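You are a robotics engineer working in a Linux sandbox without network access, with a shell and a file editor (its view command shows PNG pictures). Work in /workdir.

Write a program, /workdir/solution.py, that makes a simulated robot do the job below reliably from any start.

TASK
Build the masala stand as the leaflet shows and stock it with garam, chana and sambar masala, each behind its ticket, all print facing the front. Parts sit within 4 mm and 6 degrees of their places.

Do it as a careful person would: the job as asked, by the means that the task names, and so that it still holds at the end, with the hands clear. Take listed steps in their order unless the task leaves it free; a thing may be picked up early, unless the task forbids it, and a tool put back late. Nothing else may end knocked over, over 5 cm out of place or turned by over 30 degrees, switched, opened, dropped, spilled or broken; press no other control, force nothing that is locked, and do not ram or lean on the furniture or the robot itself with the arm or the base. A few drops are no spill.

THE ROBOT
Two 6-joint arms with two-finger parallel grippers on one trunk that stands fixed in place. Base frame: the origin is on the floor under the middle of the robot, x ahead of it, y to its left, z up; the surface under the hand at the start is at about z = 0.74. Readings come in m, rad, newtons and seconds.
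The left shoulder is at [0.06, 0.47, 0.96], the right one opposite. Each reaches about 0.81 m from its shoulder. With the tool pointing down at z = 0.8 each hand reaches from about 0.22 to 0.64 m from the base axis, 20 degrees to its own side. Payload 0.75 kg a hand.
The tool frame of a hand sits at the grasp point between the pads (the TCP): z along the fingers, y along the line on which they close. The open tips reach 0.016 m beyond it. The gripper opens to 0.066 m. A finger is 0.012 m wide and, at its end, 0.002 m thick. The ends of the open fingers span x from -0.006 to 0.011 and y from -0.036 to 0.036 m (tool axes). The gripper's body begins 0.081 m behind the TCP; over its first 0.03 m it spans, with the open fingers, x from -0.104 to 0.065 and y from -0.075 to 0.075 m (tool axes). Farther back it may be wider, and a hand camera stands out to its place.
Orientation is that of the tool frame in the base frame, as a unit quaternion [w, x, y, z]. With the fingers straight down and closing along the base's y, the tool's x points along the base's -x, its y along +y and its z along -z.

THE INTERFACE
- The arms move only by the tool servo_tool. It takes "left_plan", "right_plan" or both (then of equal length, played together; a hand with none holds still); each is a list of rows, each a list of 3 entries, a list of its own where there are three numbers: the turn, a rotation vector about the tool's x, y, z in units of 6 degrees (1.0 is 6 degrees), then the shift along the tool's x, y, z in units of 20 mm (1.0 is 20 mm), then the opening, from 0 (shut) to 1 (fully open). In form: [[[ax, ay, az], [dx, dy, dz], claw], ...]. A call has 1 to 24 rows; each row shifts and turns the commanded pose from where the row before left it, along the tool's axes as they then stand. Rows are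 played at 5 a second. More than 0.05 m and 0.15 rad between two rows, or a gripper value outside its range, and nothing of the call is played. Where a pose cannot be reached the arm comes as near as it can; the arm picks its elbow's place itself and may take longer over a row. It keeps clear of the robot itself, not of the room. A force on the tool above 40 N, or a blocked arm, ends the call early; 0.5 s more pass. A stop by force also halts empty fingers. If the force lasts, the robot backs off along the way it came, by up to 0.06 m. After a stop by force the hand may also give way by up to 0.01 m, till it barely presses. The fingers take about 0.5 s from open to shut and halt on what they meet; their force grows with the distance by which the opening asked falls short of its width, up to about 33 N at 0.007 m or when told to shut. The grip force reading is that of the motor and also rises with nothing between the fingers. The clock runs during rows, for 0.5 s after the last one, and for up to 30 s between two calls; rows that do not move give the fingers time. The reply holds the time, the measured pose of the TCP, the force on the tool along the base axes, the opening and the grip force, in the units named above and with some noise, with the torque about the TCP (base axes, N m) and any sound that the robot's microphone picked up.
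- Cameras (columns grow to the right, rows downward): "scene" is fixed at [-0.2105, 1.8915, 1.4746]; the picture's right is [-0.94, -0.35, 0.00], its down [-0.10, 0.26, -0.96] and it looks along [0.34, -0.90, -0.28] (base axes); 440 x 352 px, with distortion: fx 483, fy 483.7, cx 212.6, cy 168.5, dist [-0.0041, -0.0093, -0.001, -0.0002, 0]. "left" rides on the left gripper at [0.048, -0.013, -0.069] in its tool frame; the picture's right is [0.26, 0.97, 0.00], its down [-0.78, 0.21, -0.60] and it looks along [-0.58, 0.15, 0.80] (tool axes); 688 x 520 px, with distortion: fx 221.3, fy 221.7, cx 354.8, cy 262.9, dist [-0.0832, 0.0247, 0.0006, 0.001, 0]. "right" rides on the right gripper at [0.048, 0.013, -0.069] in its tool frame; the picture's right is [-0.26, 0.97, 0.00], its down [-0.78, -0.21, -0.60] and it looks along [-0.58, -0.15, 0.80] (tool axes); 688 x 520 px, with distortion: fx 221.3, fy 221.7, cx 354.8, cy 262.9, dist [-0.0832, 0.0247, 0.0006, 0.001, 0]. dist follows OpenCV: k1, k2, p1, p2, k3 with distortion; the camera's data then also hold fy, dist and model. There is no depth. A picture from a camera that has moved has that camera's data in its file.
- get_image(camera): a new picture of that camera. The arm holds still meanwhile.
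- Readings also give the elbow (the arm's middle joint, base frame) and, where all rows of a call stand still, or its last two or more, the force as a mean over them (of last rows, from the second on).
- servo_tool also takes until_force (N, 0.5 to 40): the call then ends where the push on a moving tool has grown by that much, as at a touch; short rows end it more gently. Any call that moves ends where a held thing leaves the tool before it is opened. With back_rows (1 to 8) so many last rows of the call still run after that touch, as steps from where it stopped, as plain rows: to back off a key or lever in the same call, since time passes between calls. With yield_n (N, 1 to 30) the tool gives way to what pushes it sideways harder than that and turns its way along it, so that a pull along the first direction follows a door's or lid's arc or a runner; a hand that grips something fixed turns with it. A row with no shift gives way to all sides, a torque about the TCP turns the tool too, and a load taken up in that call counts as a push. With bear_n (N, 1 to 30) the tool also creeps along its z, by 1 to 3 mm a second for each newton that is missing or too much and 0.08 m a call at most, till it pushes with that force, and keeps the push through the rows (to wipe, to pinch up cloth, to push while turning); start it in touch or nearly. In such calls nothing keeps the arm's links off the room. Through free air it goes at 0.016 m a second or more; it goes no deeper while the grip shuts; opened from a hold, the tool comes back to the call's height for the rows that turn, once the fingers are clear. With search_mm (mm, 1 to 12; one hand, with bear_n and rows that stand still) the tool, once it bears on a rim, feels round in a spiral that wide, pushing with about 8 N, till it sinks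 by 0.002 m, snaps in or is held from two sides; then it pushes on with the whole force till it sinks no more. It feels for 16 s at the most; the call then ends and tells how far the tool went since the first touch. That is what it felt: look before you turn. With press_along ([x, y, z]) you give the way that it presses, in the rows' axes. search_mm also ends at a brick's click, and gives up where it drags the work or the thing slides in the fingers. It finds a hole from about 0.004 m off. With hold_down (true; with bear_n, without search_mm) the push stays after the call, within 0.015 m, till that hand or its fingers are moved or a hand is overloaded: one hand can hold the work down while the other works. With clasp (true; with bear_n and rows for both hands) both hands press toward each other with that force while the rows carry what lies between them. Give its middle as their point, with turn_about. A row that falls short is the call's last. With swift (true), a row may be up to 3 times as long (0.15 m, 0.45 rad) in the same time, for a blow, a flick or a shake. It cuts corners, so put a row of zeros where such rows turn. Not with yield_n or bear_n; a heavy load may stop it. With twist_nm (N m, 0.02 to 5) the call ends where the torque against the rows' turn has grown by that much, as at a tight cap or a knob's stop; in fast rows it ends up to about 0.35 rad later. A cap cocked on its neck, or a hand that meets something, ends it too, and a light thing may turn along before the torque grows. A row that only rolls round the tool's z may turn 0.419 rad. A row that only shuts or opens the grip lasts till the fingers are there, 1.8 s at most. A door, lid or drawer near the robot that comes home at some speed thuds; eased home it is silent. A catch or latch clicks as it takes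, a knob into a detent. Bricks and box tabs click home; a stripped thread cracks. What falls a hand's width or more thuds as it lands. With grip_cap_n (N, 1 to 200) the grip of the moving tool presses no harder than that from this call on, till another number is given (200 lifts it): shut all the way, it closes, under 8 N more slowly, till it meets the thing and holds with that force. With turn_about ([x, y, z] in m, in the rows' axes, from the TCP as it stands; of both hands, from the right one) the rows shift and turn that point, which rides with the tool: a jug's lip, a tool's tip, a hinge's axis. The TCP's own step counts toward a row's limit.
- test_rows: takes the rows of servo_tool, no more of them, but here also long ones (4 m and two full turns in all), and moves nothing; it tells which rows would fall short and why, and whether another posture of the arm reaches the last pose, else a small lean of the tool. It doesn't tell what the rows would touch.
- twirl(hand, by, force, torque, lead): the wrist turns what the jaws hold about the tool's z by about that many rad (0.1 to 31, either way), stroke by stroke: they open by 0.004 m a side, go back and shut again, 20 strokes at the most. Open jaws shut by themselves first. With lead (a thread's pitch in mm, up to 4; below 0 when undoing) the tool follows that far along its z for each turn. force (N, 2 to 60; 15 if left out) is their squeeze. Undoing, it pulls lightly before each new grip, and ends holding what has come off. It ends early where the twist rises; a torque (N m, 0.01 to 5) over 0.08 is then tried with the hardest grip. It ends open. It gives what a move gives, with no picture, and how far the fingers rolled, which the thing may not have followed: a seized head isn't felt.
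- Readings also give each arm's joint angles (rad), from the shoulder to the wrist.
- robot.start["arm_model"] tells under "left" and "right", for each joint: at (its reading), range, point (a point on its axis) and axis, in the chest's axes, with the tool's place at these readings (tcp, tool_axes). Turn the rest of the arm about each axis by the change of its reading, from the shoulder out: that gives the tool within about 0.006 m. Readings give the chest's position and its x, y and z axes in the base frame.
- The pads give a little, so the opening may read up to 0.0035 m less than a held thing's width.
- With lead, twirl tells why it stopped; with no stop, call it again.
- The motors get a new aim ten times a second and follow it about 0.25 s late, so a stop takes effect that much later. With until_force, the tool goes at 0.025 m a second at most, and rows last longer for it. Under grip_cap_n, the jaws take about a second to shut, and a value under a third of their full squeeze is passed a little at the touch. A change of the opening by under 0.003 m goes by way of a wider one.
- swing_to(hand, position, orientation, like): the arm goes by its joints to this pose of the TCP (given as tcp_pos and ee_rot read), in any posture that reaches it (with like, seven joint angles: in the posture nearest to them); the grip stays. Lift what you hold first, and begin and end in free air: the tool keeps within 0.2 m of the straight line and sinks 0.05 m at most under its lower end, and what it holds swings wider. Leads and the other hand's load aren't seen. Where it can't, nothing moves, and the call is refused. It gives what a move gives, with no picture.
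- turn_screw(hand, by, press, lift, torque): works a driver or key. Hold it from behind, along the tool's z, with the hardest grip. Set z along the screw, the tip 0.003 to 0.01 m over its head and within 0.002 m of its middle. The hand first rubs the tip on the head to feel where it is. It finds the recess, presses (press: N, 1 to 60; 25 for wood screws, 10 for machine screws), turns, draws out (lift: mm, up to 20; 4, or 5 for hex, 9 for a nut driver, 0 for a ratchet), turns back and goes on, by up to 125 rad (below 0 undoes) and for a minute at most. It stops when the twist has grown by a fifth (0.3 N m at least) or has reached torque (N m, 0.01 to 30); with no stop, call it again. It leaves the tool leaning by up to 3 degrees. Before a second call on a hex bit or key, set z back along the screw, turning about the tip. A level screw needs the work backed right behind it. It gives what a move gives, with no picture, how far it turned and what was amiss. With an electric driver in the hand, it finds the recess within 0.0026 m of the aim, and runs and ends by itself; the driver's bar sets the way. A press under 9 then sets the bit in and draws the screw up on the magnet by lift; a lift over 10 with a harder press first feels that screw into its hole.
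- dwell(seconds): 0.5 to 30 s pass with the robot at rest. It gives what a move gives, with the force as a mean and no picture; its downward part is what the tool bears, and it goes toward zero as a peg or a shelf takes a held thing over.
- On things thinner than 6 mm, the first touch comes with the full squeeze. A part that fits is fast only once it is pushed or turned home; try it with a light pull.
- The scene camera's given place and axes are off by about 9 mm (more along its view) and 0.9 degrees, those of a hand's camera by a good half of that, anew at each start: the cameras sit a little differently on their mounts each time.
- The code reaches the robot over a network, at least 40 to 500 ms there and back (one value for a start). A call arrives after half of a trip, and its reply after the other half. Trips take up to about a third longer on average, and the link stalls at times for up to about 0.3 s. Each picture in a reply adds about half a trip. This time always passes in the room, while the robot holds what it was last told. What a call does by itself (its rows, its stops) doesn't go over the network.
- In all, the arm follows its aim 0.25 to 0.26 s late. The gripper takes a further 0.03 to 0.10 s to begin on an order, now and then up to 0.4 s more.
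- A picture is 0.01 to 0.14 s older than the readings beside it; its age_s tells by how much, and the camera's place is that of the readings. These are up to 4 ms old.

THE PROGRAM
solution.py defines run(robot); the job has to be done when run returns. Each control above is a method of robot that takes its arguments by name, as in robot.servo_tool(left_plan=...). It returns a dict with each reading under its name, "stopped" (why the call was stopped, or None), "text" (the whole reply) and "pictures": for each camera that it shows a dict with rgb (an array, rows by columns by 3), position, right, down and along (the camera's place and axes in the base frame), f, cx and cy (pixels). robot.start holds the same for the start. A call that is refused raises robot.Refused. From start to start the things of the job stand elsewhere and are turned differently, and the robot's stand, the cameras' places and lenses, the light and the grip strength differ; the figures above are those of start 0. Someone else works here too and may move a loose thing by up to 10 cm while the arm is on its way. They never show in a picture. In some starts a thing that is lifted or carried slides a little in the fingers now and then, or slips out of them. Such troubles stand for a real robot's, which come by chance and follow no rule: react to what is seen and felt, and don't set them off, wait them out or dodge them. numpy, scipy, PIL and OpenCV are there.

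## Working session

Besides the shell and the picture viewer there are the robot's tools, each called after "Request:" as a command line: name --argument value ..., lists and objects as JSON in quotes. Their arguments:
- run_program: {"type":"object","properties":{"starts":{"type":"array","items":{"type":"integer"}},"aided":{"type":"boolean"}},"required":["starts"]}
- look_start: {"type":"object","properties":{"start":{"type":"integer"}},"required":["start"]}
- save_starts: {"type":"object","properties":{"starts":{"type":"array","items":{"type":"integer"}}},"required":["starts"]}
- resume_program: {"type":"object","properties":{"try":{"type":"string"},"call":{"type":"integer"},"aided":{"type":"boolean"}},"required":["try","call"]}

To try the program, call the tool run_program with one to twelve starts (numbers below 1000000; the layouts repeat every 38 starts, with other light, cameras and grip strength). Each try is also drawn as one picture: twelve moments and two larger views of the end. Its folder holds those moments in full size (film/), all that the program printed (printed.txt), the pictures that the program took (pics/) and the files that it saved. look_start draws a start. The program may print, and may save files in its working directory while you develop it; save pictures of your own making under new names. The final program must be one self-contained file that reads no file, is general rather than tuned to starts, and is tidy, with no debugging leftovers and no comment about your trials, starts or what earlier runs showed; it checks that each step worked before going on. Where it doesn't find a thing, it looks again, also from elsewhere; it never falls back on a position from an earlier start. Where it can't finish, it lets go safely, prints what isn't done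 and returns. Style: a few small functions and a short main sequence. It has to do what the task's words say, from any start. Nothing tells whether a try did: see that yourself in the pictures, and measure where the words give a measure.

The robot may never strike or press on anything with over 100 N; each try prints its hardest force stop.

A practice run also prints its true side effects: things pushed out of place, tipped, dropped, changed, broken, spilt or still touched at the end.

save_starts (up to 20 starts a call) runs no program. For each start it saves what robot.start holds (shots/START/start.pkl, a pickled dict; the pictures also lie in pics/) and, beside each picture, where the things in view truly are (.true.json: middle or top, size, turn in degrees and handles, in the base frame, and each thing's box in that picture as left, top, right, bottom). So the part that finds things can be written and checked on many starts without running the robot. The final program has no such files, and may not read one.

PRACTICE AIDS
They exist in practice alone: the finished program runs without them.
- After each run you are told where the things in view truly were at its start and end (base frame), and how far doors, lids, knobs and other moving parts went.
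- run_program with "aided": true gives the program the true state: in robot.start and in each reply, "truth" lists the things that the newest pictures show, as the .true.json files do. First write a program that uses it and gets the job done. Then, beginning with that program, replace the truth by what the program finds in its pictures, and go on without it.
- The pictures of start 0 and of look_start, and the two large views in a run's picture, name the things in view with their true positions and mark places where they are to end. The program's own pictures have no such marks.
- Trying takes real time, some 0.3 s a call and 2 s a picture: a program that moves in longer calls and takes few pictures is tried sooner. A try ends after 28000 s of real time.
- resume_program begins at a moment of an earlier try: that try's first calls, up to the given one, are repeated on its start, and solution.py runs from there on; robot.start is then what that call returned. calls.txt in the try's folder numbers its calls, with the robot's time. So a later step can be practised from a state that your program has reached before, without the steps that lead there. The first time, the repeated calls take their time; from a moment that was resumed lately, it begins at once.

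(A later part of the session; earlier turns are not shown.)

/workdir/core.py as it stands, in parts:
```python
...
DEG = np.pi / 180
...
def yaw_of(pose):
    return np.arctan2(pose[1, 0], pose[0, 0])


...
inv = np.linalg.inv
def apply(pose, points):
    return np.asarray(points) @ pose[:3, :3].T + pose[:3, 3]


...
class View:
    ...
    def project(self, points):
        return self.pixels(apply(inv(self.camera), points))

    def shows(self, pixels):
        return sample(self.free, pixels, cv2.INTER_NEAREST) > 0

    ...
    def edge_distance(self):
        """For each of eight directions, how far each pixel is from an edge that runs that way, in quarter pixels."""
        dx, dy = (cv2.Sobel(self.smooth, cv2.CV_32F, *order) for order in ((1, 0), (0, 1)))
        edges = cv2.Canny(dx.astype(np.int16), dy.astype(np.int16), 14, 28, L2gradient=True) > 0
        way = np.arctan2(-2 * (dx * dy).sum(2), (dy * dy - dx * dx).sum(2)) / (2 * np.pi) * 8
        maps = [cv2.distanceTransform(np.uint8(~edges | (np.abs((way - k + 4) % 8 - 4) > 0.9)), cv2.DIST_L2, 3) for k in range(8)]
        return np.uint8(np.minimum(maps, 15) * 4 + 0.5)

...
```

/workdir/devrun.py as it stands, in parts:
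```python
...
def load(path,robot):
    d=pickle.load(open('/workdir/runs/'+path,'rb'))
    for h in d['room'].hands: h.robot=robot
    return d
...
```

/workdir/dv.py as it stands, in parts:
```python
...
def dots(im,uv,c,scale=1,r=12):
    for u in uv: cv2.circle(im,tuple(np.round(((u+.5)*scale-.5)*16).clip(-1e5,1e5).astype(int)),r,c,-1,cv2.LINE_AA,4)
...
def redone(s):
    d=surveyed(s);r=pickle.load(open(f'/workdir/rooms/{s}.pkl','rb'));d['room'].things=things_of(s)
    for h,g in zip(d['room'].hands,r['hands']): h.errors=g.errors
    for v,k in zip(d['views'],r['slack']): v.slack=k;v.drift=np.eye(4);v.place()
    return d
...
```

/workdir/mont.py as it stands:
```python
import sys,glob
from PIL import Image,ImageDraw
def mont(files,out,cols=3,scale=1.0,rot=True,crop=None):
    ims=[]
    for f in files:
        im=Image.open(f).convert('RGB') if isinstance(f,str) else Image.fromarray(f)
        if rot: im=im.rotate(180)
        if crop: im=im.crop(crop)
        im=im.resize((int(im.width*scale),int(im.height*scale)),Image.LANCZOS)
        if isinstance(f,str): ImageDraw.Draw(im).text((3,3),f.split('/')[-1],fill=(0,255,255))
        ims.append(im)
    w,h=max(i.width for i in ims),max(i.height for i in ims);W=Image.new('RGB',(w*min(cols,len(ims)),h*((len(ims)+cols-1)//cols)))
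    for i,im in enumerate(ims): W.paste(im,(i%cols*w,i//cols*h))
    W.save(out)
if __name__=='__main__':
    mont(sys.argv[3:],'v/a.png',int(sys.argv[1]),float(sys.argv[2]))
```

Request:
resume_program --try "021_start6" --call 137 --aided true

```text
start 6: the program ran to its end; ended at 646 s after 209 calls; force stops 0; side effects: none; picture: runs/027_start6/film.png
truly, at the start (base frame, m): stepped stand base middle [0.556, -0.064, 0.78], turned -94.0 degrees; lane divider middle [0.559, -0.287, 0.802], turned -94.0 degrees; lane divider middle [0.556, -0.323, 0.802], turned -94.0 degrees; lane divider middle [0.554, -0.359, 0.802], turned -94.0 degrees; lane divider middle [0.552, -0.395, 0.802], turned -94.0 degrees; header post middle [0.481, -0.467, 0.838], turned -97.0 degrees; header post middle [0.531, -0.473, 0.838], turned -97.0 degrees; header sign middle [0.351, -0.08, 0.775], turned -95.0 degrees; ticket rail middle [0.273, -0.039, 0.75], turned -88.0 degrees; price ticket middle [0.343, -0.312, 0.767], turned -63.0 degrees; price ticket middle [0.378, -0.294, 0.767], turned -63.0 degrees; price ticket middle [0.307, -0.331, 0.767], turned -63.0 degrees; organic chana masala box middle [0.294, 0.212, 0.795], turned -175.0 degrees; organic garam masala box middle [0.29, 0.399, 0.795], turned -109.0 degrees; organic sambar masala box middle [0.375, 0.421, 0.795], turned -101.0 degrees; organic garam masala box middle [0.46, 0.221, 0.795], turned -86.0 degrees
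truly, at the end (base frame, m): stepped stand base middle [0.409, -0.053, 0.78], turned -102.0 degrees; lane divider middle [0.559, -0.287, 0.802], turned -94.0 degrees; lane divider middle [0.556, -0.323, 0.802], turned -94.0 degrees; lane divider middle [0.554, -0.359, 0.802], turned -94.0 degrees; lane divider middle [0.552, -0.395, 0.802], turned -94.0 degrees; header post middle [0.537, 0.037, 0.862], turned -103.0 degrees; header post middle [0.488, -0.188, 0.862], turned -14.0 degrees; header sign middle [0.512, -0.074, 0.97], turned -102.0 degrees; ticket rail middle [0.306, -0.03, 0.766], turned 78.0 degrees; price ticket middle [0.326, 0.06, 0.785], turned -102.0 degrees; price ticket middle [0.307, -0.029, 0.785], turned -102.0 degrees; price ticket middle [0.287, -0.119, 0.785], turned -102.0 degrees; organic chana masala box middle [0.294, 0.212, 0.795], turned -175.0 degrees; organic garam masala box middle [0.29, 0.399, 0.795], turned -109.0 degrees; organic sambar masala box middle [0.375, 0.421, 0.795], turned -101.0 degrees; organic garam masala box middle [0.46, 0.221, 0.795], turned -86.0 degrees
```

```bash
cd /workdir; cat runs/027_start6/printed.txt | cut -c1-220
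```

```text
  2 plan rail l (0,16,10,camup)
  5 o1 l d2/9 
  8 o2 l d3/17 
  8 at grasp 0.3 -0.8 1.0 | 0.7 0.7 0.2 
 10 plan rail l (0,15,11,camup)
 14 witness 2.35 of 22
 18 o3 l d1/2 r d0/2 base:0.90/731 rail*:0.86/432
 18 above -2.9 -2.4 36.3 | 0.2 1.4 -0.0 l:w23.5 F-0,-1,2
 21 o4 l d1/2 r d0/3 base:0.91/664 rail*:0.87/420
 21 hover -2.1 -0.9 15.4 | 0.0 0.2 -0.3 l:w23.6 F2,-4,2  TRUE rail(-2,-108) foot 30 top 50 yaw -180 tilt 0
 22 down -1.2 0.1 7.6 | 0.1 0.1 0.0 l:w23.5 F-3,3,2
 23 down -1.2 0.3 4.4 | 0.0 0.2 0.0 l:w23.5 F-1,-0,2
 25 o5 l d1/2 r d0/2 base:0.88/649 rail*:0.84/373
 25 stuck -1.1 0.0 4.8 | 0.2 0.6 -0.2 l:w23.5 F-1,-0,2  TRUE rail(-1,-107) foot 18 top 40 yaw -180 tilt 1
 29 o6 l d1/11 r d0/3 base:0.85/777
 29 left -0.6 -1.3 1.3 | -3.1 -0.0 -0.1   TRUE rail(-1,-107) foot 16 top 36 yaw -180 tilt 0
 29 plan garam ticket r (0,32,20,camdn)
 32 o7 r d0/6 base:0.67/118
 35 o8 r d1/6 base:0.54/103
 35 at grasp -0.2 0.9 0.6 | 0.3 -0.2 -0.0 
 37 plan garam ticket r (0,32,20,camdn)
 41 witness 0.19 of 23
 45 o9 l d1/4 r d1/6 base:0.83/750 gara*:0.73/88
 45 above 0.6 4.1 41.2 | 1.2 1.0 0.2 r:w3.0 F-3,-6,-0
 48 o10 l d1/7 r d1/5 base:0.82/682 gara*:0.73/87
 48 hover 0.6 1.7 18.0 | -0.1 0.0 0.1 r:w3.0 F-4,-7,1  TRUE rail(-1,-107) foot 16 top 36 yaw -180 tilt 0; ticket(-93,-103) foot 38 top 81 yaw 0 tilt 1
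 49 down -1.3 0.5 14.8 | 0.2 0.2 -0.2 r:w3.0 F-3,-7,8
 51 o11 l d2/10 r d1/4 base:0.85/670 gara*:0.54/64
 51 stuck -0.4 -1.0 14.6 | -0.2 -0.9 0.2 r:w3.0 F-3,-7,8  TRUE rail(-1,-107) foot 16 top 36 yaw -180 tilt 0; ticket(-94,-106) foot 35 top 78 yaw 0 tilt 1
 52 sweep 1.7 -0.3 3.7 | 0.4 -0.6 -0.1 r:w3.0 F4,7,-2
 53 down -0.1 -0.1 3.2 | 0.4 0.1 -0.1 r:w3.0 F-2,-6,12
 55 o12 l d3/12 r d1/4 base:0.81/612 rail:0.42/219 gara*:0.66/48
 55 stuck -2.2 -0.6 -0.5 | 0.5 -0.8 0.4 r:w3.0 F-2,-6,12  TRUE rail(-1,-107) foot 16 top 36 yaw -180 tilt 0; ticket(-94,-106) foot 24 top 66 yaw 0 tilt 1
 59 o13 l d3/13 r d1/3 base:0.85/766
 59 left -1.8 -0.4 -2.2 | -0.3 -1.2 -0.0   TRUE rail(-1,-107) foot 16 top 36 yaw -180 tilt 0; ticket(-94,-106) foot 24 top 66 yaw 0 tilt 0
 59 plan chana ticket r (0,32,0,camup)
 63 o14 r d1/10 base:0.64/184
 66 o15 r d0/14 base:0.61/165
 66 at grasp -1.0 0.4 -0.4 | 0.3 0.2 0.2 
 68 plan chana ticket r (-0,32,0,camup)
 70 witness 0.39 of 15
 74 o16 l d2/6 r d1/4 base:0.76/716 chan*:0.70/75
 74 above 5.1 -3.5 44.1 | 0.2 -1.0 0.1 r:w3.3 F2,2,1
 77 o17 l d2/10 r d1/5 base:0.74/678 chan*:0.76/71
 77 hover -1.0 -2.0 22.8 | 0.8 0.1 0.3 r:w3.3 F1,2,2  TRUE rail(-1,-107) foot 16 top 36 yaw -180 tilt 0; ticket(-94,-106) foot 24 top 66 yaw 0 tilt 0; ticket(-3,-108) foot 41 top 83 yaw 0 tilt 1
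 78 down 0.1 0.5 14.7 | 0.4 0.0 0.1 r:w3.3 F0,0,1
 79 down 1.4 0.4 5.7 | -0.0 -0.1 0.3 r:w3.3 F-0,-0,2
 80 down 0.0 0.7 5.3 | 0.0 0.3 -0.2 r:w3.3 F-3,-4,14
 82 o18 l d2/13 r d1/5 base:0.71/608 chan*:0.61/44
 82 stuck -0.1 -0.3 5.6 | 0.3 0.1 -0.0 r:w3.3 F-3,-4,14  TRUE rail(-1,-107) foot 16 top 36 yaw -180 tilt 0; ticket(-94,-106) foot 24 top 66 yaw 0 tilt 0; ticket(-2,-106) foot 24 top 66 yaw 0 tilt 0
 83 sweep 0.1 1.2 5.6 | 0.0 0.1 -0.2 r:w3.3 F0,1,6
 85 o19 l d3/15 r d2/4 base:0.73/611 chan*:0.61/44
 85 stuck -0.2 -0.2 6.1 | 0.1 0.0 0.0 r:w3.3 F0,1,6  TRUE rail(-1,-106) foot 16 top 36 yaw -180 tilt 0; ticket(-94,-106) foot 24 top 66 yaw 0 tilt 0; ticket(-2,-106) foot 24 top 66 yaw 0 tilt 1
 86 sweep 0.4 1.5 5.9 | 0.1 0.1 -0.1 r:w3.3 F2,1,6
 88 o20 l d3/16 r d2/4 base:0.71/612 chan*:0.65/46
 88 stuck -0.5 0.2 6.3 | 0.2 0.6 0.0 r:w3.3 F2,1,6  TRUE rail(-1,-106) foot 16 top 36 yaw -180 tilt 0; ticket(-94,-105) foot 24 top 66 yaw 0 tilt 0; ticket(-2,-105) foot 24 top 66 yaw 0 tilt 1
 89 sweep -0.3 1.6 6.3 | -0.1 0.3 -0.1 r:w3.3 F1,3,6
 91 o21 l d4/17 r d3/2 base:0.57/618 chan*:0.68/45
 91 stuck -0.2 0.1 6.4 | -0.1 -0.2 -0.2 r:w3.3 F1,3,6  TRUE rail(-1,-105) foot 16 top 36 yaw -180 tilt 0; ticket(-93,-105) foot 24 top 66 yaw 0 tilt 0; ticket(-1,-105) foot 24 top 66 yaw 0 tilt 1
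 92 sweep -0.2 1.3 6.5 | 0.2 -0.0 0.0 r:w3.3 F-0,1,5
 94 o22 l d4/17 r d2/2 base:0.57/613 chan*:0.76/58
 94 stuck -0.1 -0.0 6.4 | -0.2 -0.5 0.0 r:w3.3 F-0,1,5  TRUE rail(-1,-105) foot 16 top 36 yaw -180 tilt 0; ticket(-93,-105) foot 24 top 66 yaw 0 tilt 0; ticket(-1,-104) foot 24 top 66 yaw 0 tilt 1
 95 sweep -0.4 1.1 6.6 | 0.2 0.2 0.1 r:w3.3 F1,2,6
 97 o23 l d4/17 r d2/2 base:0.57/617 chan*:0.76/44
 97 stuck 0.1 0.0 6.5 | 0.3 -0.5 -0.1 r:w3.3 F1,2,6  TRUE rail(-1,-105) foot 16 top 36 yaw -180 tilt 0; ticket(-93,-105) foot 24 top 66 yaw 0 tilt 0; ticket(-1,-105) foot 24 top 66 yaw 0 tilt 0
101 o24 l d4/17 r d2/2 base:0.68/796
101 left 0.0 -0.3 6.3 | -1.0 -0.5 0.0   TRUE rail(-1,-105) foot 16 top 36 yaw -180 tilt 0; ticket(-93,-105) foot 24 top 66 yaw 0 tilt 0; ticket(-1,-105) foot 24 top 66 yaw 0 tilt 0
101 plan sambar ticket r (0,32,0,camup)
105 o25 r d2/14 base:0.69/89 divi:0.48/53
108 o26 r d2/17 base:0.40/42 samb:0.44/67
108 at grasp -1.9 0.5 0.6 | 0.4 0.1 -0.4 
110 plan sambar ticket r (-1,32,0,camup)
111 witness -0.12 of 7
116 o27 l d1/1 r d1/2 base:0.82/825 rail:0.41/176 samb*:0.68/70
116 above 4.7 -2.6 48.5 | 0.7 -2.1 -0.7 r:w2.9 F-2,-3,0
119 o28 l d1/2 r d1/3 base:0.80/809 rail:0.40/202 samb*:0.63/74
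119 hover -3.2 -0.4 20.1 | 0.2 0.6 0.1 r:w2.9 F0,0,2  TRUE rail(-1,-105) foot 16 top 36 yaw -180 tilt 0; ticket(-93,-105) foot 24 top 66 yaw 0 tilt 0; ticket(-1,-105) foot 24 top 66 yaw 0 tilt 0; ticket(88,-106) foot 40 
120 down -2.2 0.7 14.3 | 0.1 0.5 -0.1 r:w2.9 F0,-0,9
121 down -2.8 1.7 12.6 | 0.3 0.6 -0.1 r:w2.9 F-2,-2,12
123 o29 l d1/2 r d2/2 base:0.78/799 rail:0.40/201 samb*:0.62/66
123 stuck -4.8 -0.0 12.1 | -0.3 3.9 0.1 r:w2.9 F-2,-2,12  TRUE rail(-1,-105) foot 16 top 36 yaw -180 tilt 0; ticket(-93,-105) foot 24 top 66 yaw 0 tilt 0; ticket(-1,-105) foot 24 top 66 yaw 0 tilt 0; ticket(88,-105) foot
124 sweep 0.5 1.0 3.0 | 0.1 -0.2 0.1 r:w2.9 F0,1,6
125 down -0.9 1.3 1.8 | 0.1 0.3 0.1 r:w2.9 F-2,-1,18
127 o30 l d1/2 r d2/3 base:0.79/752 rail:0.39/193 samb*:0.51/60
127 stuck -0.8 0.9 2.0 | 0.6 -0.1 0.3 r:w2.9 F-2,-1,18  TRUE rail(-1,-106) foot 16 top 36 yaw -180 tilt 0; ticket(-93,-105) foot 24 top 66 yaw 0 tilt 0; ticket(-2,-105) foot 24 top 66 yaw 0 tilt 0; ticket(90,-106) foot 2
131 o31 l d1/3 r d1/2 base:0.85/943 chan:0.46/77
131 left -0.4 0.2 2.3 | -0.5 -1.0 0.2   TRUE rail(-1,-106) foot 16 top 36 yaw -180 tilt 0; ticket(-93,-105) foot 24 top 66 yaw 0 tilt 0; ticket(-2,-105) foot 24 top 66 yaw 0 tilt 0; ticket(90,-106) foot 24 top 66 yaw 0 t
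131 plan post r (0,172,60,camup)
137 o32 r d1/6 base:0.79/272
140 o33 r d1/6 base:0.79/305
140 at grasp -1.7 0.0 1.0 | 0.1 -0.1 -0.0 
142 plan post r (-1,170,60,camup)
144 witness 2.34 of 22
148 o34 l d1/4 r d1/5 base:0.90/265 post*:0.87/164
148 above -4.0 -4.0 50.3 | -0.6 0.8 -0.6 r:w12.8 F-5,-5,-1
151 o35 l d1/3 r d1/4 base:0.88/261 post*:0.86/159
151 hover -1.5 -2.2 29.4 | -0.5 0.6 -0.4 r:w12.8 F2,0,2  TRUE post(-114,107) foot 85 top 270 yaw 0 tilt 1
152 down 1.4 -0.5 22.7 | -0.3 -0.2 0.2 r:w12.8 F2,0,3
153 down 1.2 -1.1 14.2 | -0.3 -0.1 0.2 r:w12.8 F1,-1,1
154 down 1.4 -1.0 6.2 | -0.4 -0.2 0.1 r:w12.8 F1,1,2
155 down 1.2 -1.0 -2.3 | -0.4 -0.2 0.1 r:w12.8 F1,2,2
159 o36 l d1/3 r d2/4 base:0.89/409
159 left 0.3 0.5 -2.2 | 0.4 -0.3 -0.7   TRUE post(-115,106) foot 30 top 215 yaw -1 tilt 0
159 plan post r (0,172,10,camdn)
163 o37 r d2/9 divi:0.15/60 gara:0.33/76
166 o38 r d1/8 sign:0.49/95 divi:0.34/65 gara:0.21/85
166 at grasp 1.3 0.3 0.8 | 0.1 -0.0 0.1 
168 plan post r (0,171,10,camdn)
170 witness 1.57 of 6
173 o39 l d1/3 r d0/1 base:0.86/564 post*:0.77/158
173 above 0.4 1.7 56.2 | 0.6 0.2 -0.6 r:w12.8 F2,0,2
176 o40 l d2/7 r d1/4 base:0.88/558 post*:0.79/155
176 hover 1.4 1.1 30.8 | 0.1 -0.1 -0.3 r:w12.8 F2,2,2  TRUE post(-115,106) foot 30 top 215 yaw -1 tilt 0; post(117,106) foot 85 top 270 yaw 90 tilt 0
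177 down 1.4 0.2 21.7 | -0.1 -0.1 -0.1 r:w12.8 F2,2,2
178 down 1.0 -0.1 14.9 | -0.1 -0.1 -0.0 r:w12.8 F2,2,2
179 down 0.8 0.3 7.6 | -0.1 -0.1 -0.2 r:w12.8 F2,-0,1
180 down 0.5 1.0 0.0 | 0.1 -0.1 -0.3 r:w12.8 F2,0,2
184 o41 l d2/9 r d2/6 base:0.87/556
184 left 0.1 -0.0 -0.9 | -0.1 -0.1 -1.2   TRUE post(-115,106) foot 30 top 215 yaw -1 tilt 0; post(116,105) foot 30 top 215 yaw 88 tilt 0
184 plan sign r (0,54,35,camup)
189 o42 r d2/3 post:0.36/91
192 o43 r d3/8 
192 at grasp -2.3 -0.6 1.7 | 0.1 -0.0 -0.2 
194 plan sign r (-2,52,35,camup)
197 witness 2.47 of 10
200 o44 l d2/2 r d1/5 base:0.87/207 sign*:0.65/242
200 above 1.7 2.0 21.5 | -0.8 -1.5 -0.3 r:w23.9 F9,5,0
203 o45 l d3/3 r d2/6 base:0.93/202 sign*:0.63/240
203 hover 0.1 -0.7 15.7 | -0.7 -1.2 0.4 r:w23.9 F10,6,-1  TRUE sign(-0,106) foot 228 top 306 yaw 0 tilt 2
204 down -1.3 -0.9 4.9 | -0.1 -0.2 0.3 r:w23.9 F8,6,-0
205 down -0.9 -1.7 -4.4 | -0.2 -0.3 0.4 r:w23.9 F8,6,0
209 o46 l d2/1 r d1/6 base:0.85/351 sign:0.32/368
209 left -1.4 2.4 -7.1 | 3.7 0.3 0.2   TRUE sign(-1,105) foot 195 top 265 yaw 0 tilt 0
                                                                                                                                                                                                                            
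```

```bash
cd /workdir; R=runs/027_start6; python mont.py 3 1 $R/o006l.jpg $R/o006r.jpg $R/o010l.jpg $R/o018l.jpg $R/o018r.jpg $R/o028l.jpg
```

```text
(no output)
```

View /workdir/v/a.png

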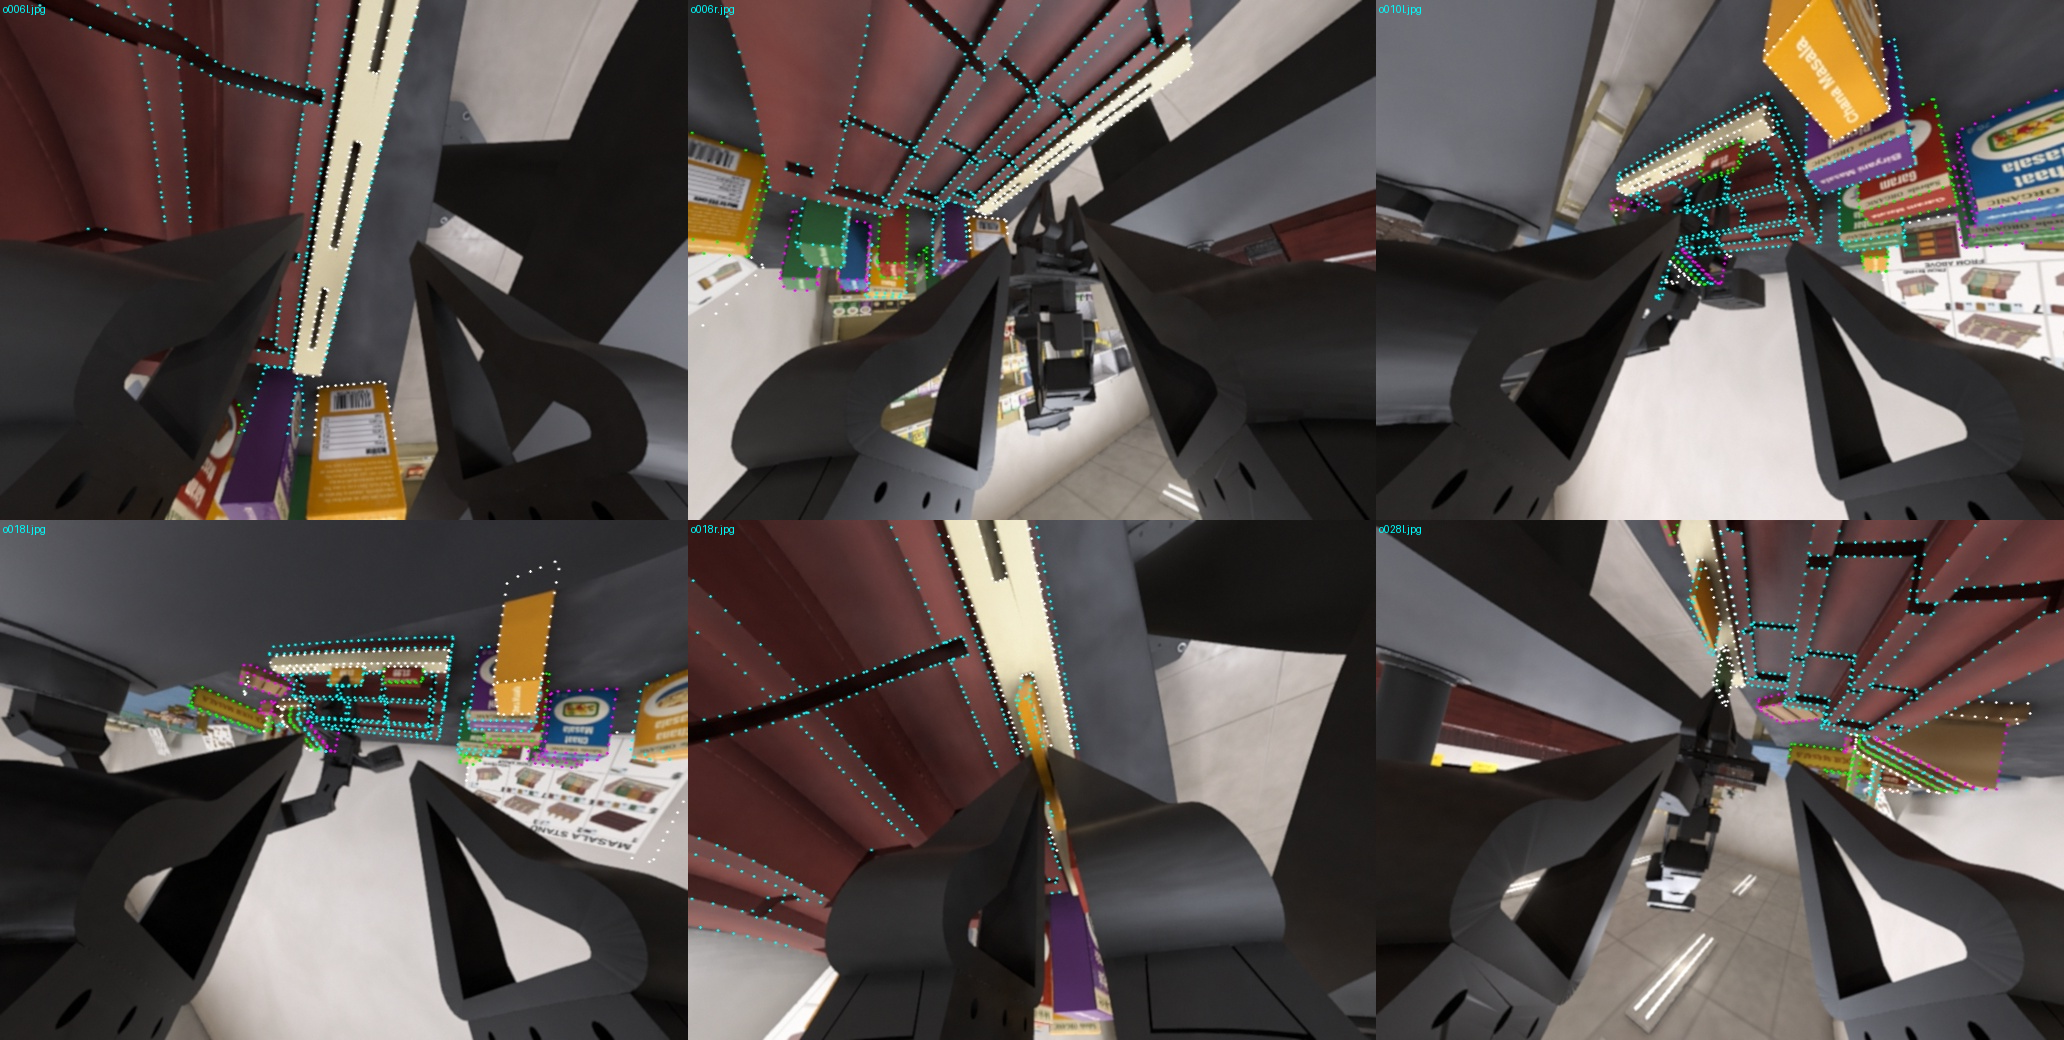

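```bash
cd /workdir; R=runs/027_start6; python - <<'E'
import cv2,numpy as np
from mont import mont
def z(f,x0,y0,w,h,k):
    im=cv2.imread('runs/027_start6/'+f)[y0:y0+h,x0:x0+w,::-1];return cv2.resize(im,None,fx=k,fy=k,interpolation=cv2.INTER_CUBIC)
mont([z(f,270,80,170,300,2.6) for f in ('o008r.jpg','o009r.jpg','o010r.jpg','o015r.jpg','o016r.jpg','o017r.jpg','o028r.jpg','o029r.jpg')],'v/a.png',4,1,False)
E
cat > t25.py <<'E'
from dv import *
d=redone(6);V=d['views'];ims=[]
for v in (V[0],V[6],V[7],V[13]):
    ims.append(v.rgb)
mont(ims,'v/b.png',2,1)
E
python t25.py
```

```text
(no output)
```

View /workdir/v/a.png

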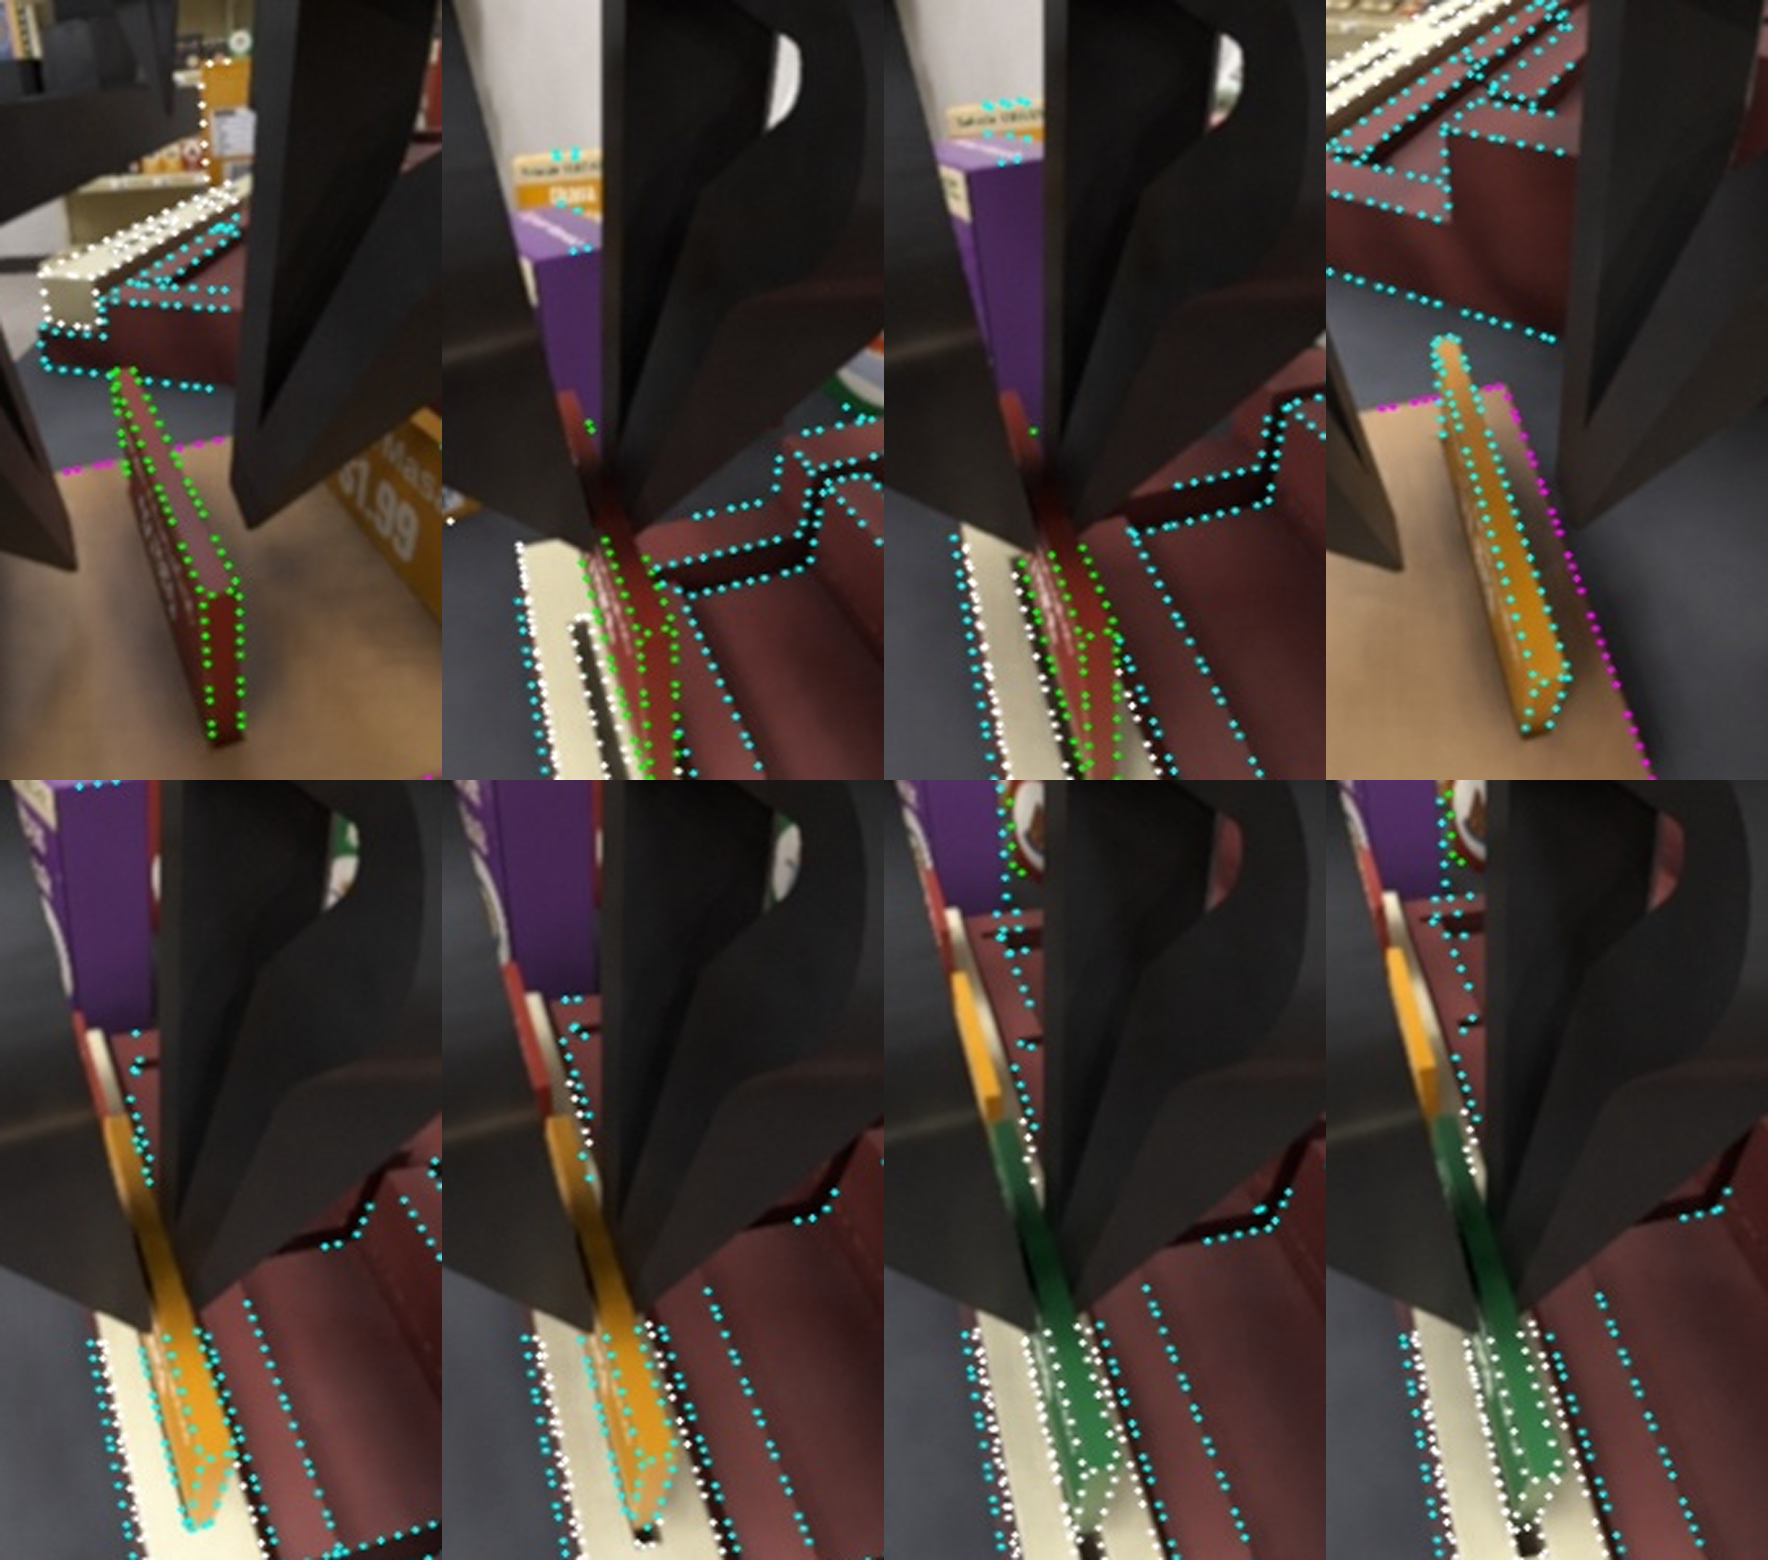

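View /workdir/v/b.png

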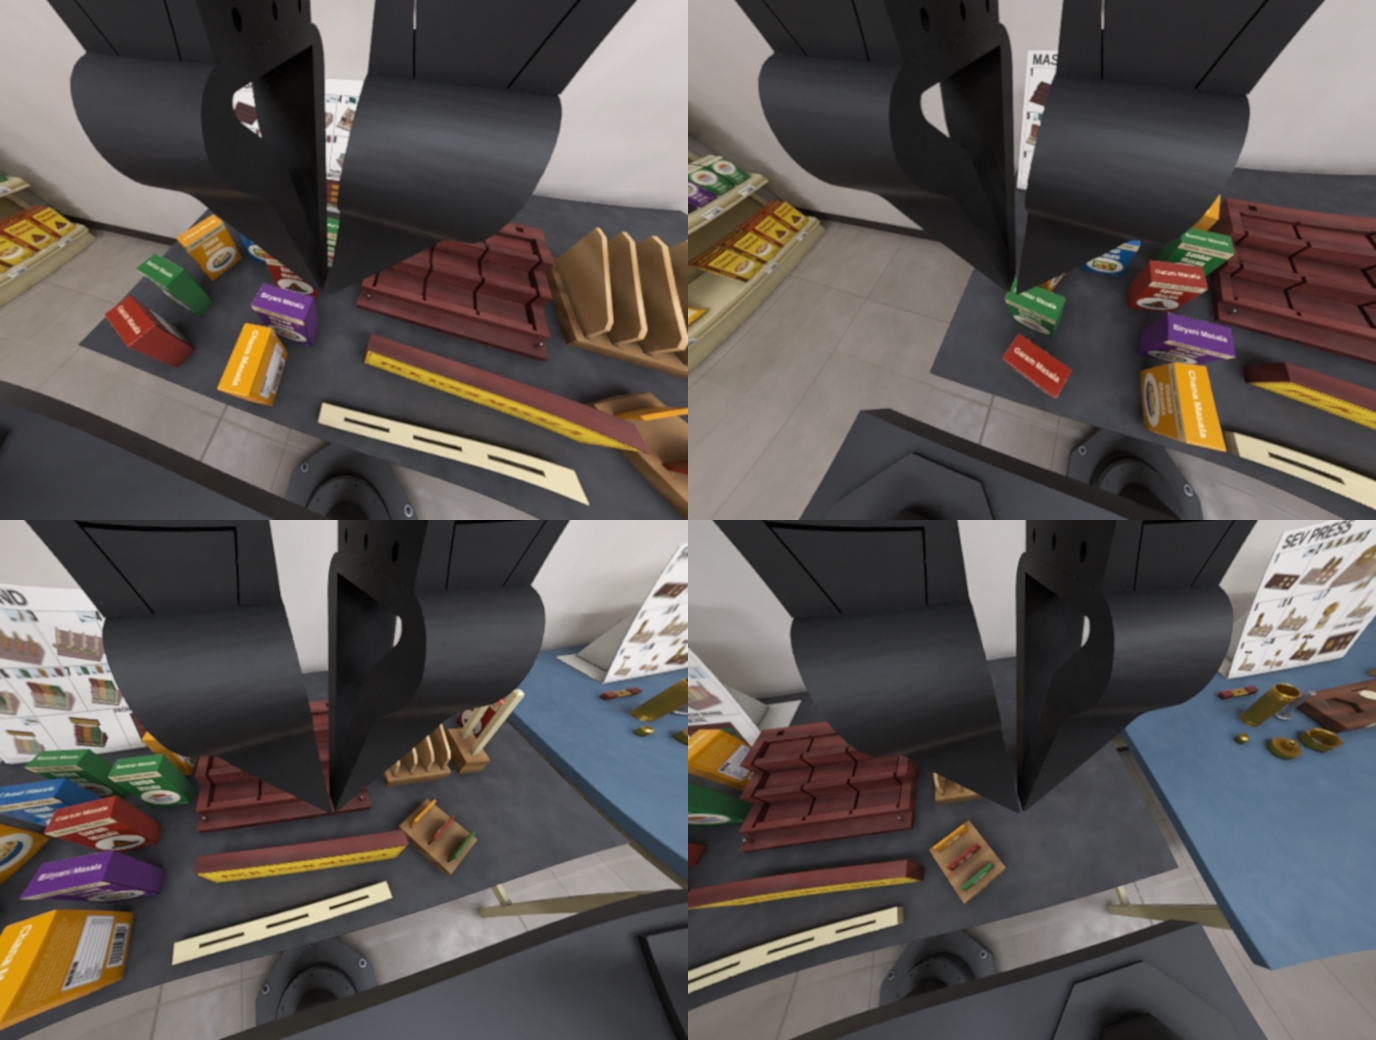

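```bash
cd /workdir; cat > t25.py <<'E'
from dv import *
for s in (6,20):
    d=redone(s);V=d['views'][:14]
    ys=np.arange(-.55,.55,.01);res=[]
    for x in np.arange(.08,.26,.002):
      for z in np.arange(.72,.96,.003):
        P=np.c_[x+0*ys,ys,z+0*ys];tot=0;n=0
        for v in V:
            u=v.project(P);ok=v.shows(u)&(apply(inv(v.camera),P)[:,2]>.03)
            if ok.sum()<2: continue
            a=v.project(P+(0,1e-4,0))-u;way=np.round(np.arctan2(a[:,1],a[:,0])/np.pi*8).astype(int)%8;U=u[ok].round().astype(int)
            tot+=(1-np.minimum(v.edge_distance[way[ok],U[:,1],U[:,0]]/12,1)).sum();n+=ok.sum()
        res.append((tot/(n+30),x,z))
    res.sort(reverse=True);print(s,[tuple(np.round(r,3).tolist()) for r in res[:10]])
    _,x,z=res[0]
    v=V[6];im=v.rgb.copy();dots(im,v.project(np.array([(x,y,z) for y in np.arange(0,.8,.05)])),(0,255,255),1,30)
    w=V[4];im2=w.rgb.copy();dots(im2,w.project(np.array([(x,y,z) for y in np.arange(0,.8,.05)])),(0,255,255),1,30)
mont([im,im2,V[11].rgb,redone(6)['views'][11].rgb],'v/a.png',2,.8)
E
OMP_NUM_THREADS=1 python t25.py
```

```text
6 [(0.742, 0.144, 0.732), (0.731, 0.144, 0.729), (0.706, 0.172, 0.774), (0.697, 0.146, 0.735), (0.669, 0.146, 0.738), (0.668, 0.172, 0.777), (0.665, 0.142, 0.726), (0.662, 0.17, 0.771), (0.655, 0.172, 0.837), (0.653, 0.17, 0.768)]
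20 [(0.688, 0.178, 0.834), (0.672, 0.178, 0.771), (0.67, 0.196, 0.858), (0.628, 0.18, 0.777), (0.618, 0.178, 0.768), (0.611, 0.178, 0.774), (0.609, 0.18, 0.837), (0.591, 0.196, 0.855), (0.585, 0.18, 0.78), (0.585, 0.18, 0.774)]
```

View /workdir/v/a.png

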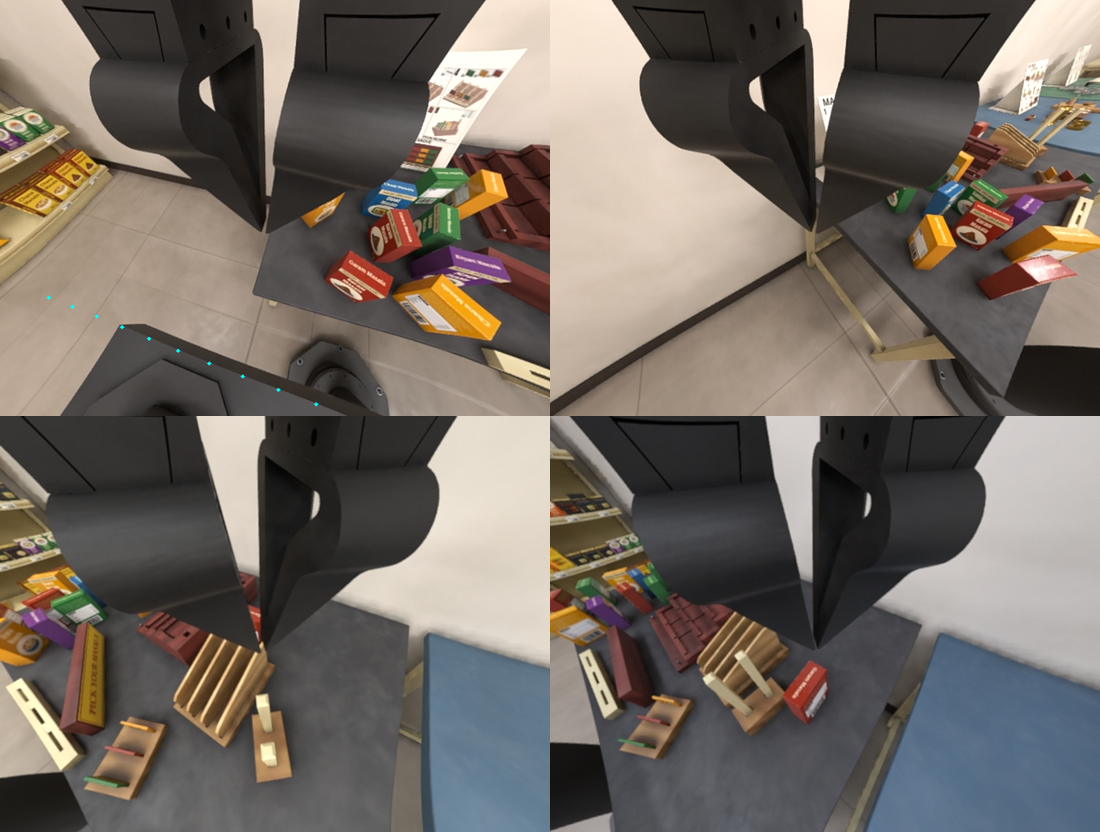

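```bash
cd /workdir; cat > t25.py <<'E'
from dv import *
tb=pickle.load(open('rooms/tables.pkl','rb'))
for s in (6,20,3):
    d=redone(s);V=d['views'][7:14];T=tb[s];print(s,'table',T[:2,3]*1e3,yaw_of(T)/DEG)
    xs=np.arange(-.3,.3,.01);res=[]
    for y in np.arange(-.85,-.64,.003):
      for z in np.arange(-.1,.25,.004):
        P=apply(T,np.c_[xs,y+0*xs,z+0*xs]);tot=0;n=0
        for v in V:
            u=v.project(P);ok=v.shows(u)&(apply(inv(v.camera),P)[:,2]>.03)
            if ok.sum()<2: continue
            a=v.project(P+(1e-4,0,0))-u;way=np.round(np.arctan2(a[:,1],a[:,0])/np.pi*8).astype(int)%8;U=u[ok].round().astype(int)
            tot+=(1-np.minimum(v.edge_distance[way[ok],U[:,1],U[:,0]]/12,1)).sum();n+=ok.sum()
        res.append((tot/(n+30),y,z))
    res.sort(reverse=True);print(s,[tuple(np.round(r,3).tolist()) for r in res[:6]])
print(np.array([[*tb[s][:2,3]*1e3,yaw_of(tb[s])/DEG] for s in range(38)]).T)
E
OMP_NUM_THREADS=1 python t25.py; cat t21.py; cat redo.py
```

```text
6 table [572.5 -49.8] -0.188765839024377
6 [(0.733, -0.679, 0.0), (0.723, -0.682, -0.004), (0.672, -0.685, -0.004), (0.671, -0.676, 0.004), (0.669, -0.685, -0.028), (0.656, -0.682, -0.028)]
20 table [ 627.8 -198.3] -0.23800401284418046
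20 [(0.8, -0.682, 0.0), (0.723, -0.685, -0.028), (0.712, -0.688, -0.004), (0.706, -0.682, -0.024), (0.664, -0.685, -0.004), (0.648, -0.679, 0.004)]
3 table [580.4 -53.1] -0.3306651129783937
3 [(0.755, -0.682, 0.0), (0.726, -0.685, -0.004), (0.715, -0.676, 0.004), (0.698, -0.679, 0.0), (0.695, -0.682, -0.028), (0.688, -0.688, -0.032)]
[[ 587.   627.7  629.4  580.4  582.9  624.3  572.5  581.2  577.9  578.6  573.   627.5  576.7  579.5  629.5  584.7  575.5  635.6  585.2  578.6  627.8  582.1  574.6  627.6  582.3  629.7  578.3  580.8
   625.8  579.2  582.8  581.4  579.4  575.4  578.6  578.8  633.4  575.2]
 [ -50.2   53.5  154.4  -53.1   56.6  101.9  -49.8   57.2   53.4  -51.4   -2.1   -2.1  143.7   50.7  100.4    8.5  -53.7    4.   -51.3  101.5 -198.3    2.9   96.5  146.2  -50.   -42.5  152.5  103.9
     1.5   46.6  -56.4  -45.8   49.1    1.3   53.2  155.8  -90.6   49.7]
 [  -0.     0.5    0.7   -0.3    0.6    0.4   -0.2    0.9    0.5   -0.1   -0.2   -0.5   -0.5    0.3    0.1    0.7   -0.3    0.1   -0.2    0.2   -0.2    0.4   -0.2   -0.    -0.1    0.2    0.5    0.6
     0.1   -0.5   -1.1    0.4   -0.1    0.1    0.3    0.8    0.6    0.2]]
from dv import *
import gc
TT=Shape(brick(680,1250,1,z=-1));ims=[];res={}
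for s in range(38):
    d=redone(s);room,views=d['room'],d['views'];t0=time.time()
    P=np.concatenate([apply(t.pose,t.shape.corners) for t in room.things]);lo,hi=P.min(0),P.max(0)
    t=Thing('table',TT,planar(lo[0]+.32,(lo[1]+hi[1])/2,0))
    t.local=scan(t,views[:14],room.things,.12,.004,np.array([-2,-1,0,1,2])*DEG,5)[0]
    sh=adjust(views[:14],{t:ON_TABLE},room.things,(6,4,3,2))[t]
    x,y=t.pose[:2,3];res[s]=t.pose
    print(s,'%.2f yaw %.1f front %d (%d) left %d (%d) right %d (%d) xmax %d'%(sh,yaw_of(t.pose)/DEG,x*1e3-340,lo[0]*1e3-x*1e3+340,y*1e3+625,y*1e3+625-hi[1]*1e3,y*1e3-625,lo[1]*1e3-y*1e3+625,hi[0]*1e3),round(time.time()-t0))
    im=chart(room.things,s,k=220,extra=[t]);c=votes(views,'paper',.01)[::-1,::-1]
    M=np.float32([[CELL*220,0,(.85-GRID_Y[-1])*220],[0,CELL*220,(.95-GRID_X[-1])*220]]);im=np.maximum(im,np.uint8(cv2.warpAffine(c,M,im.shape[1::-1])*90)[...,None])
    ims.append(im);del d,room,views;gc.collect()
pickle.dump(res,open('rooms/tables.pkl','wb'))
mont(ims[:20],'v/a.png',4,1,False);mont(ims[20:],'v/b.png',4,1,False)
from dv import *
import sys,os,devrun,core
os.makedirs('rooms',exist_ok=True)
for s in map(int,sys.argv[1:]):
    d=surveyed(s);room,views=d['room'],d['views'];t=time.time()
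    b=room.things[0];room.things=[Thing('base',BASE,b.pose)];print(s,end=': ')
    for wide in (False,True):
      for kind, count in {"sign": 1, **dict.fromkeys(RACKED, 1), "rail": 1, "other": 2, **dict.fromkeys(LANES, 3)}.items():
        if count>len(room.named(kind)): discover(views, kind, room.things, count-len(room.named(kind)),wide)
    adjust(views, {thing: FIXED if thing.carrier else ON_TABLE for thing in room.things}, radii=(3, 2, 1.5), arms=room.hands)
    print('\n  ==',s,len(room.things),devrun.against(room,d['truth']),round(time.time()-t),flush=True)
    out=[]
    for t in room.named('sign','ticket',*LANES):
        tr=min(d['truth'],key=lambda u:np.linalg.norm(u['centre'][:2]-t.pose[:2,3]))
        if np.linalg.norm(tr['centre'][:2]-t.pose[:2,3])<.025:
            if np.cos(tr['yaw']*DEG-yaw_of(t.pose))<0: t.local=t.local@turn(2,np.pi)
            core.LOG.clear();f=facing(t,views,room.things);out.append((t.name,f,list(core.LOG)))
    pickle.dump(dict(things=[(t.name,t.local,room.things.index(t.carrier) if t.carrier else None) for t in room.things],hands=room.hands,slack=[v.slack for v in views],facing=out),open(f'rooms/{s}.pkl','wb'))
```

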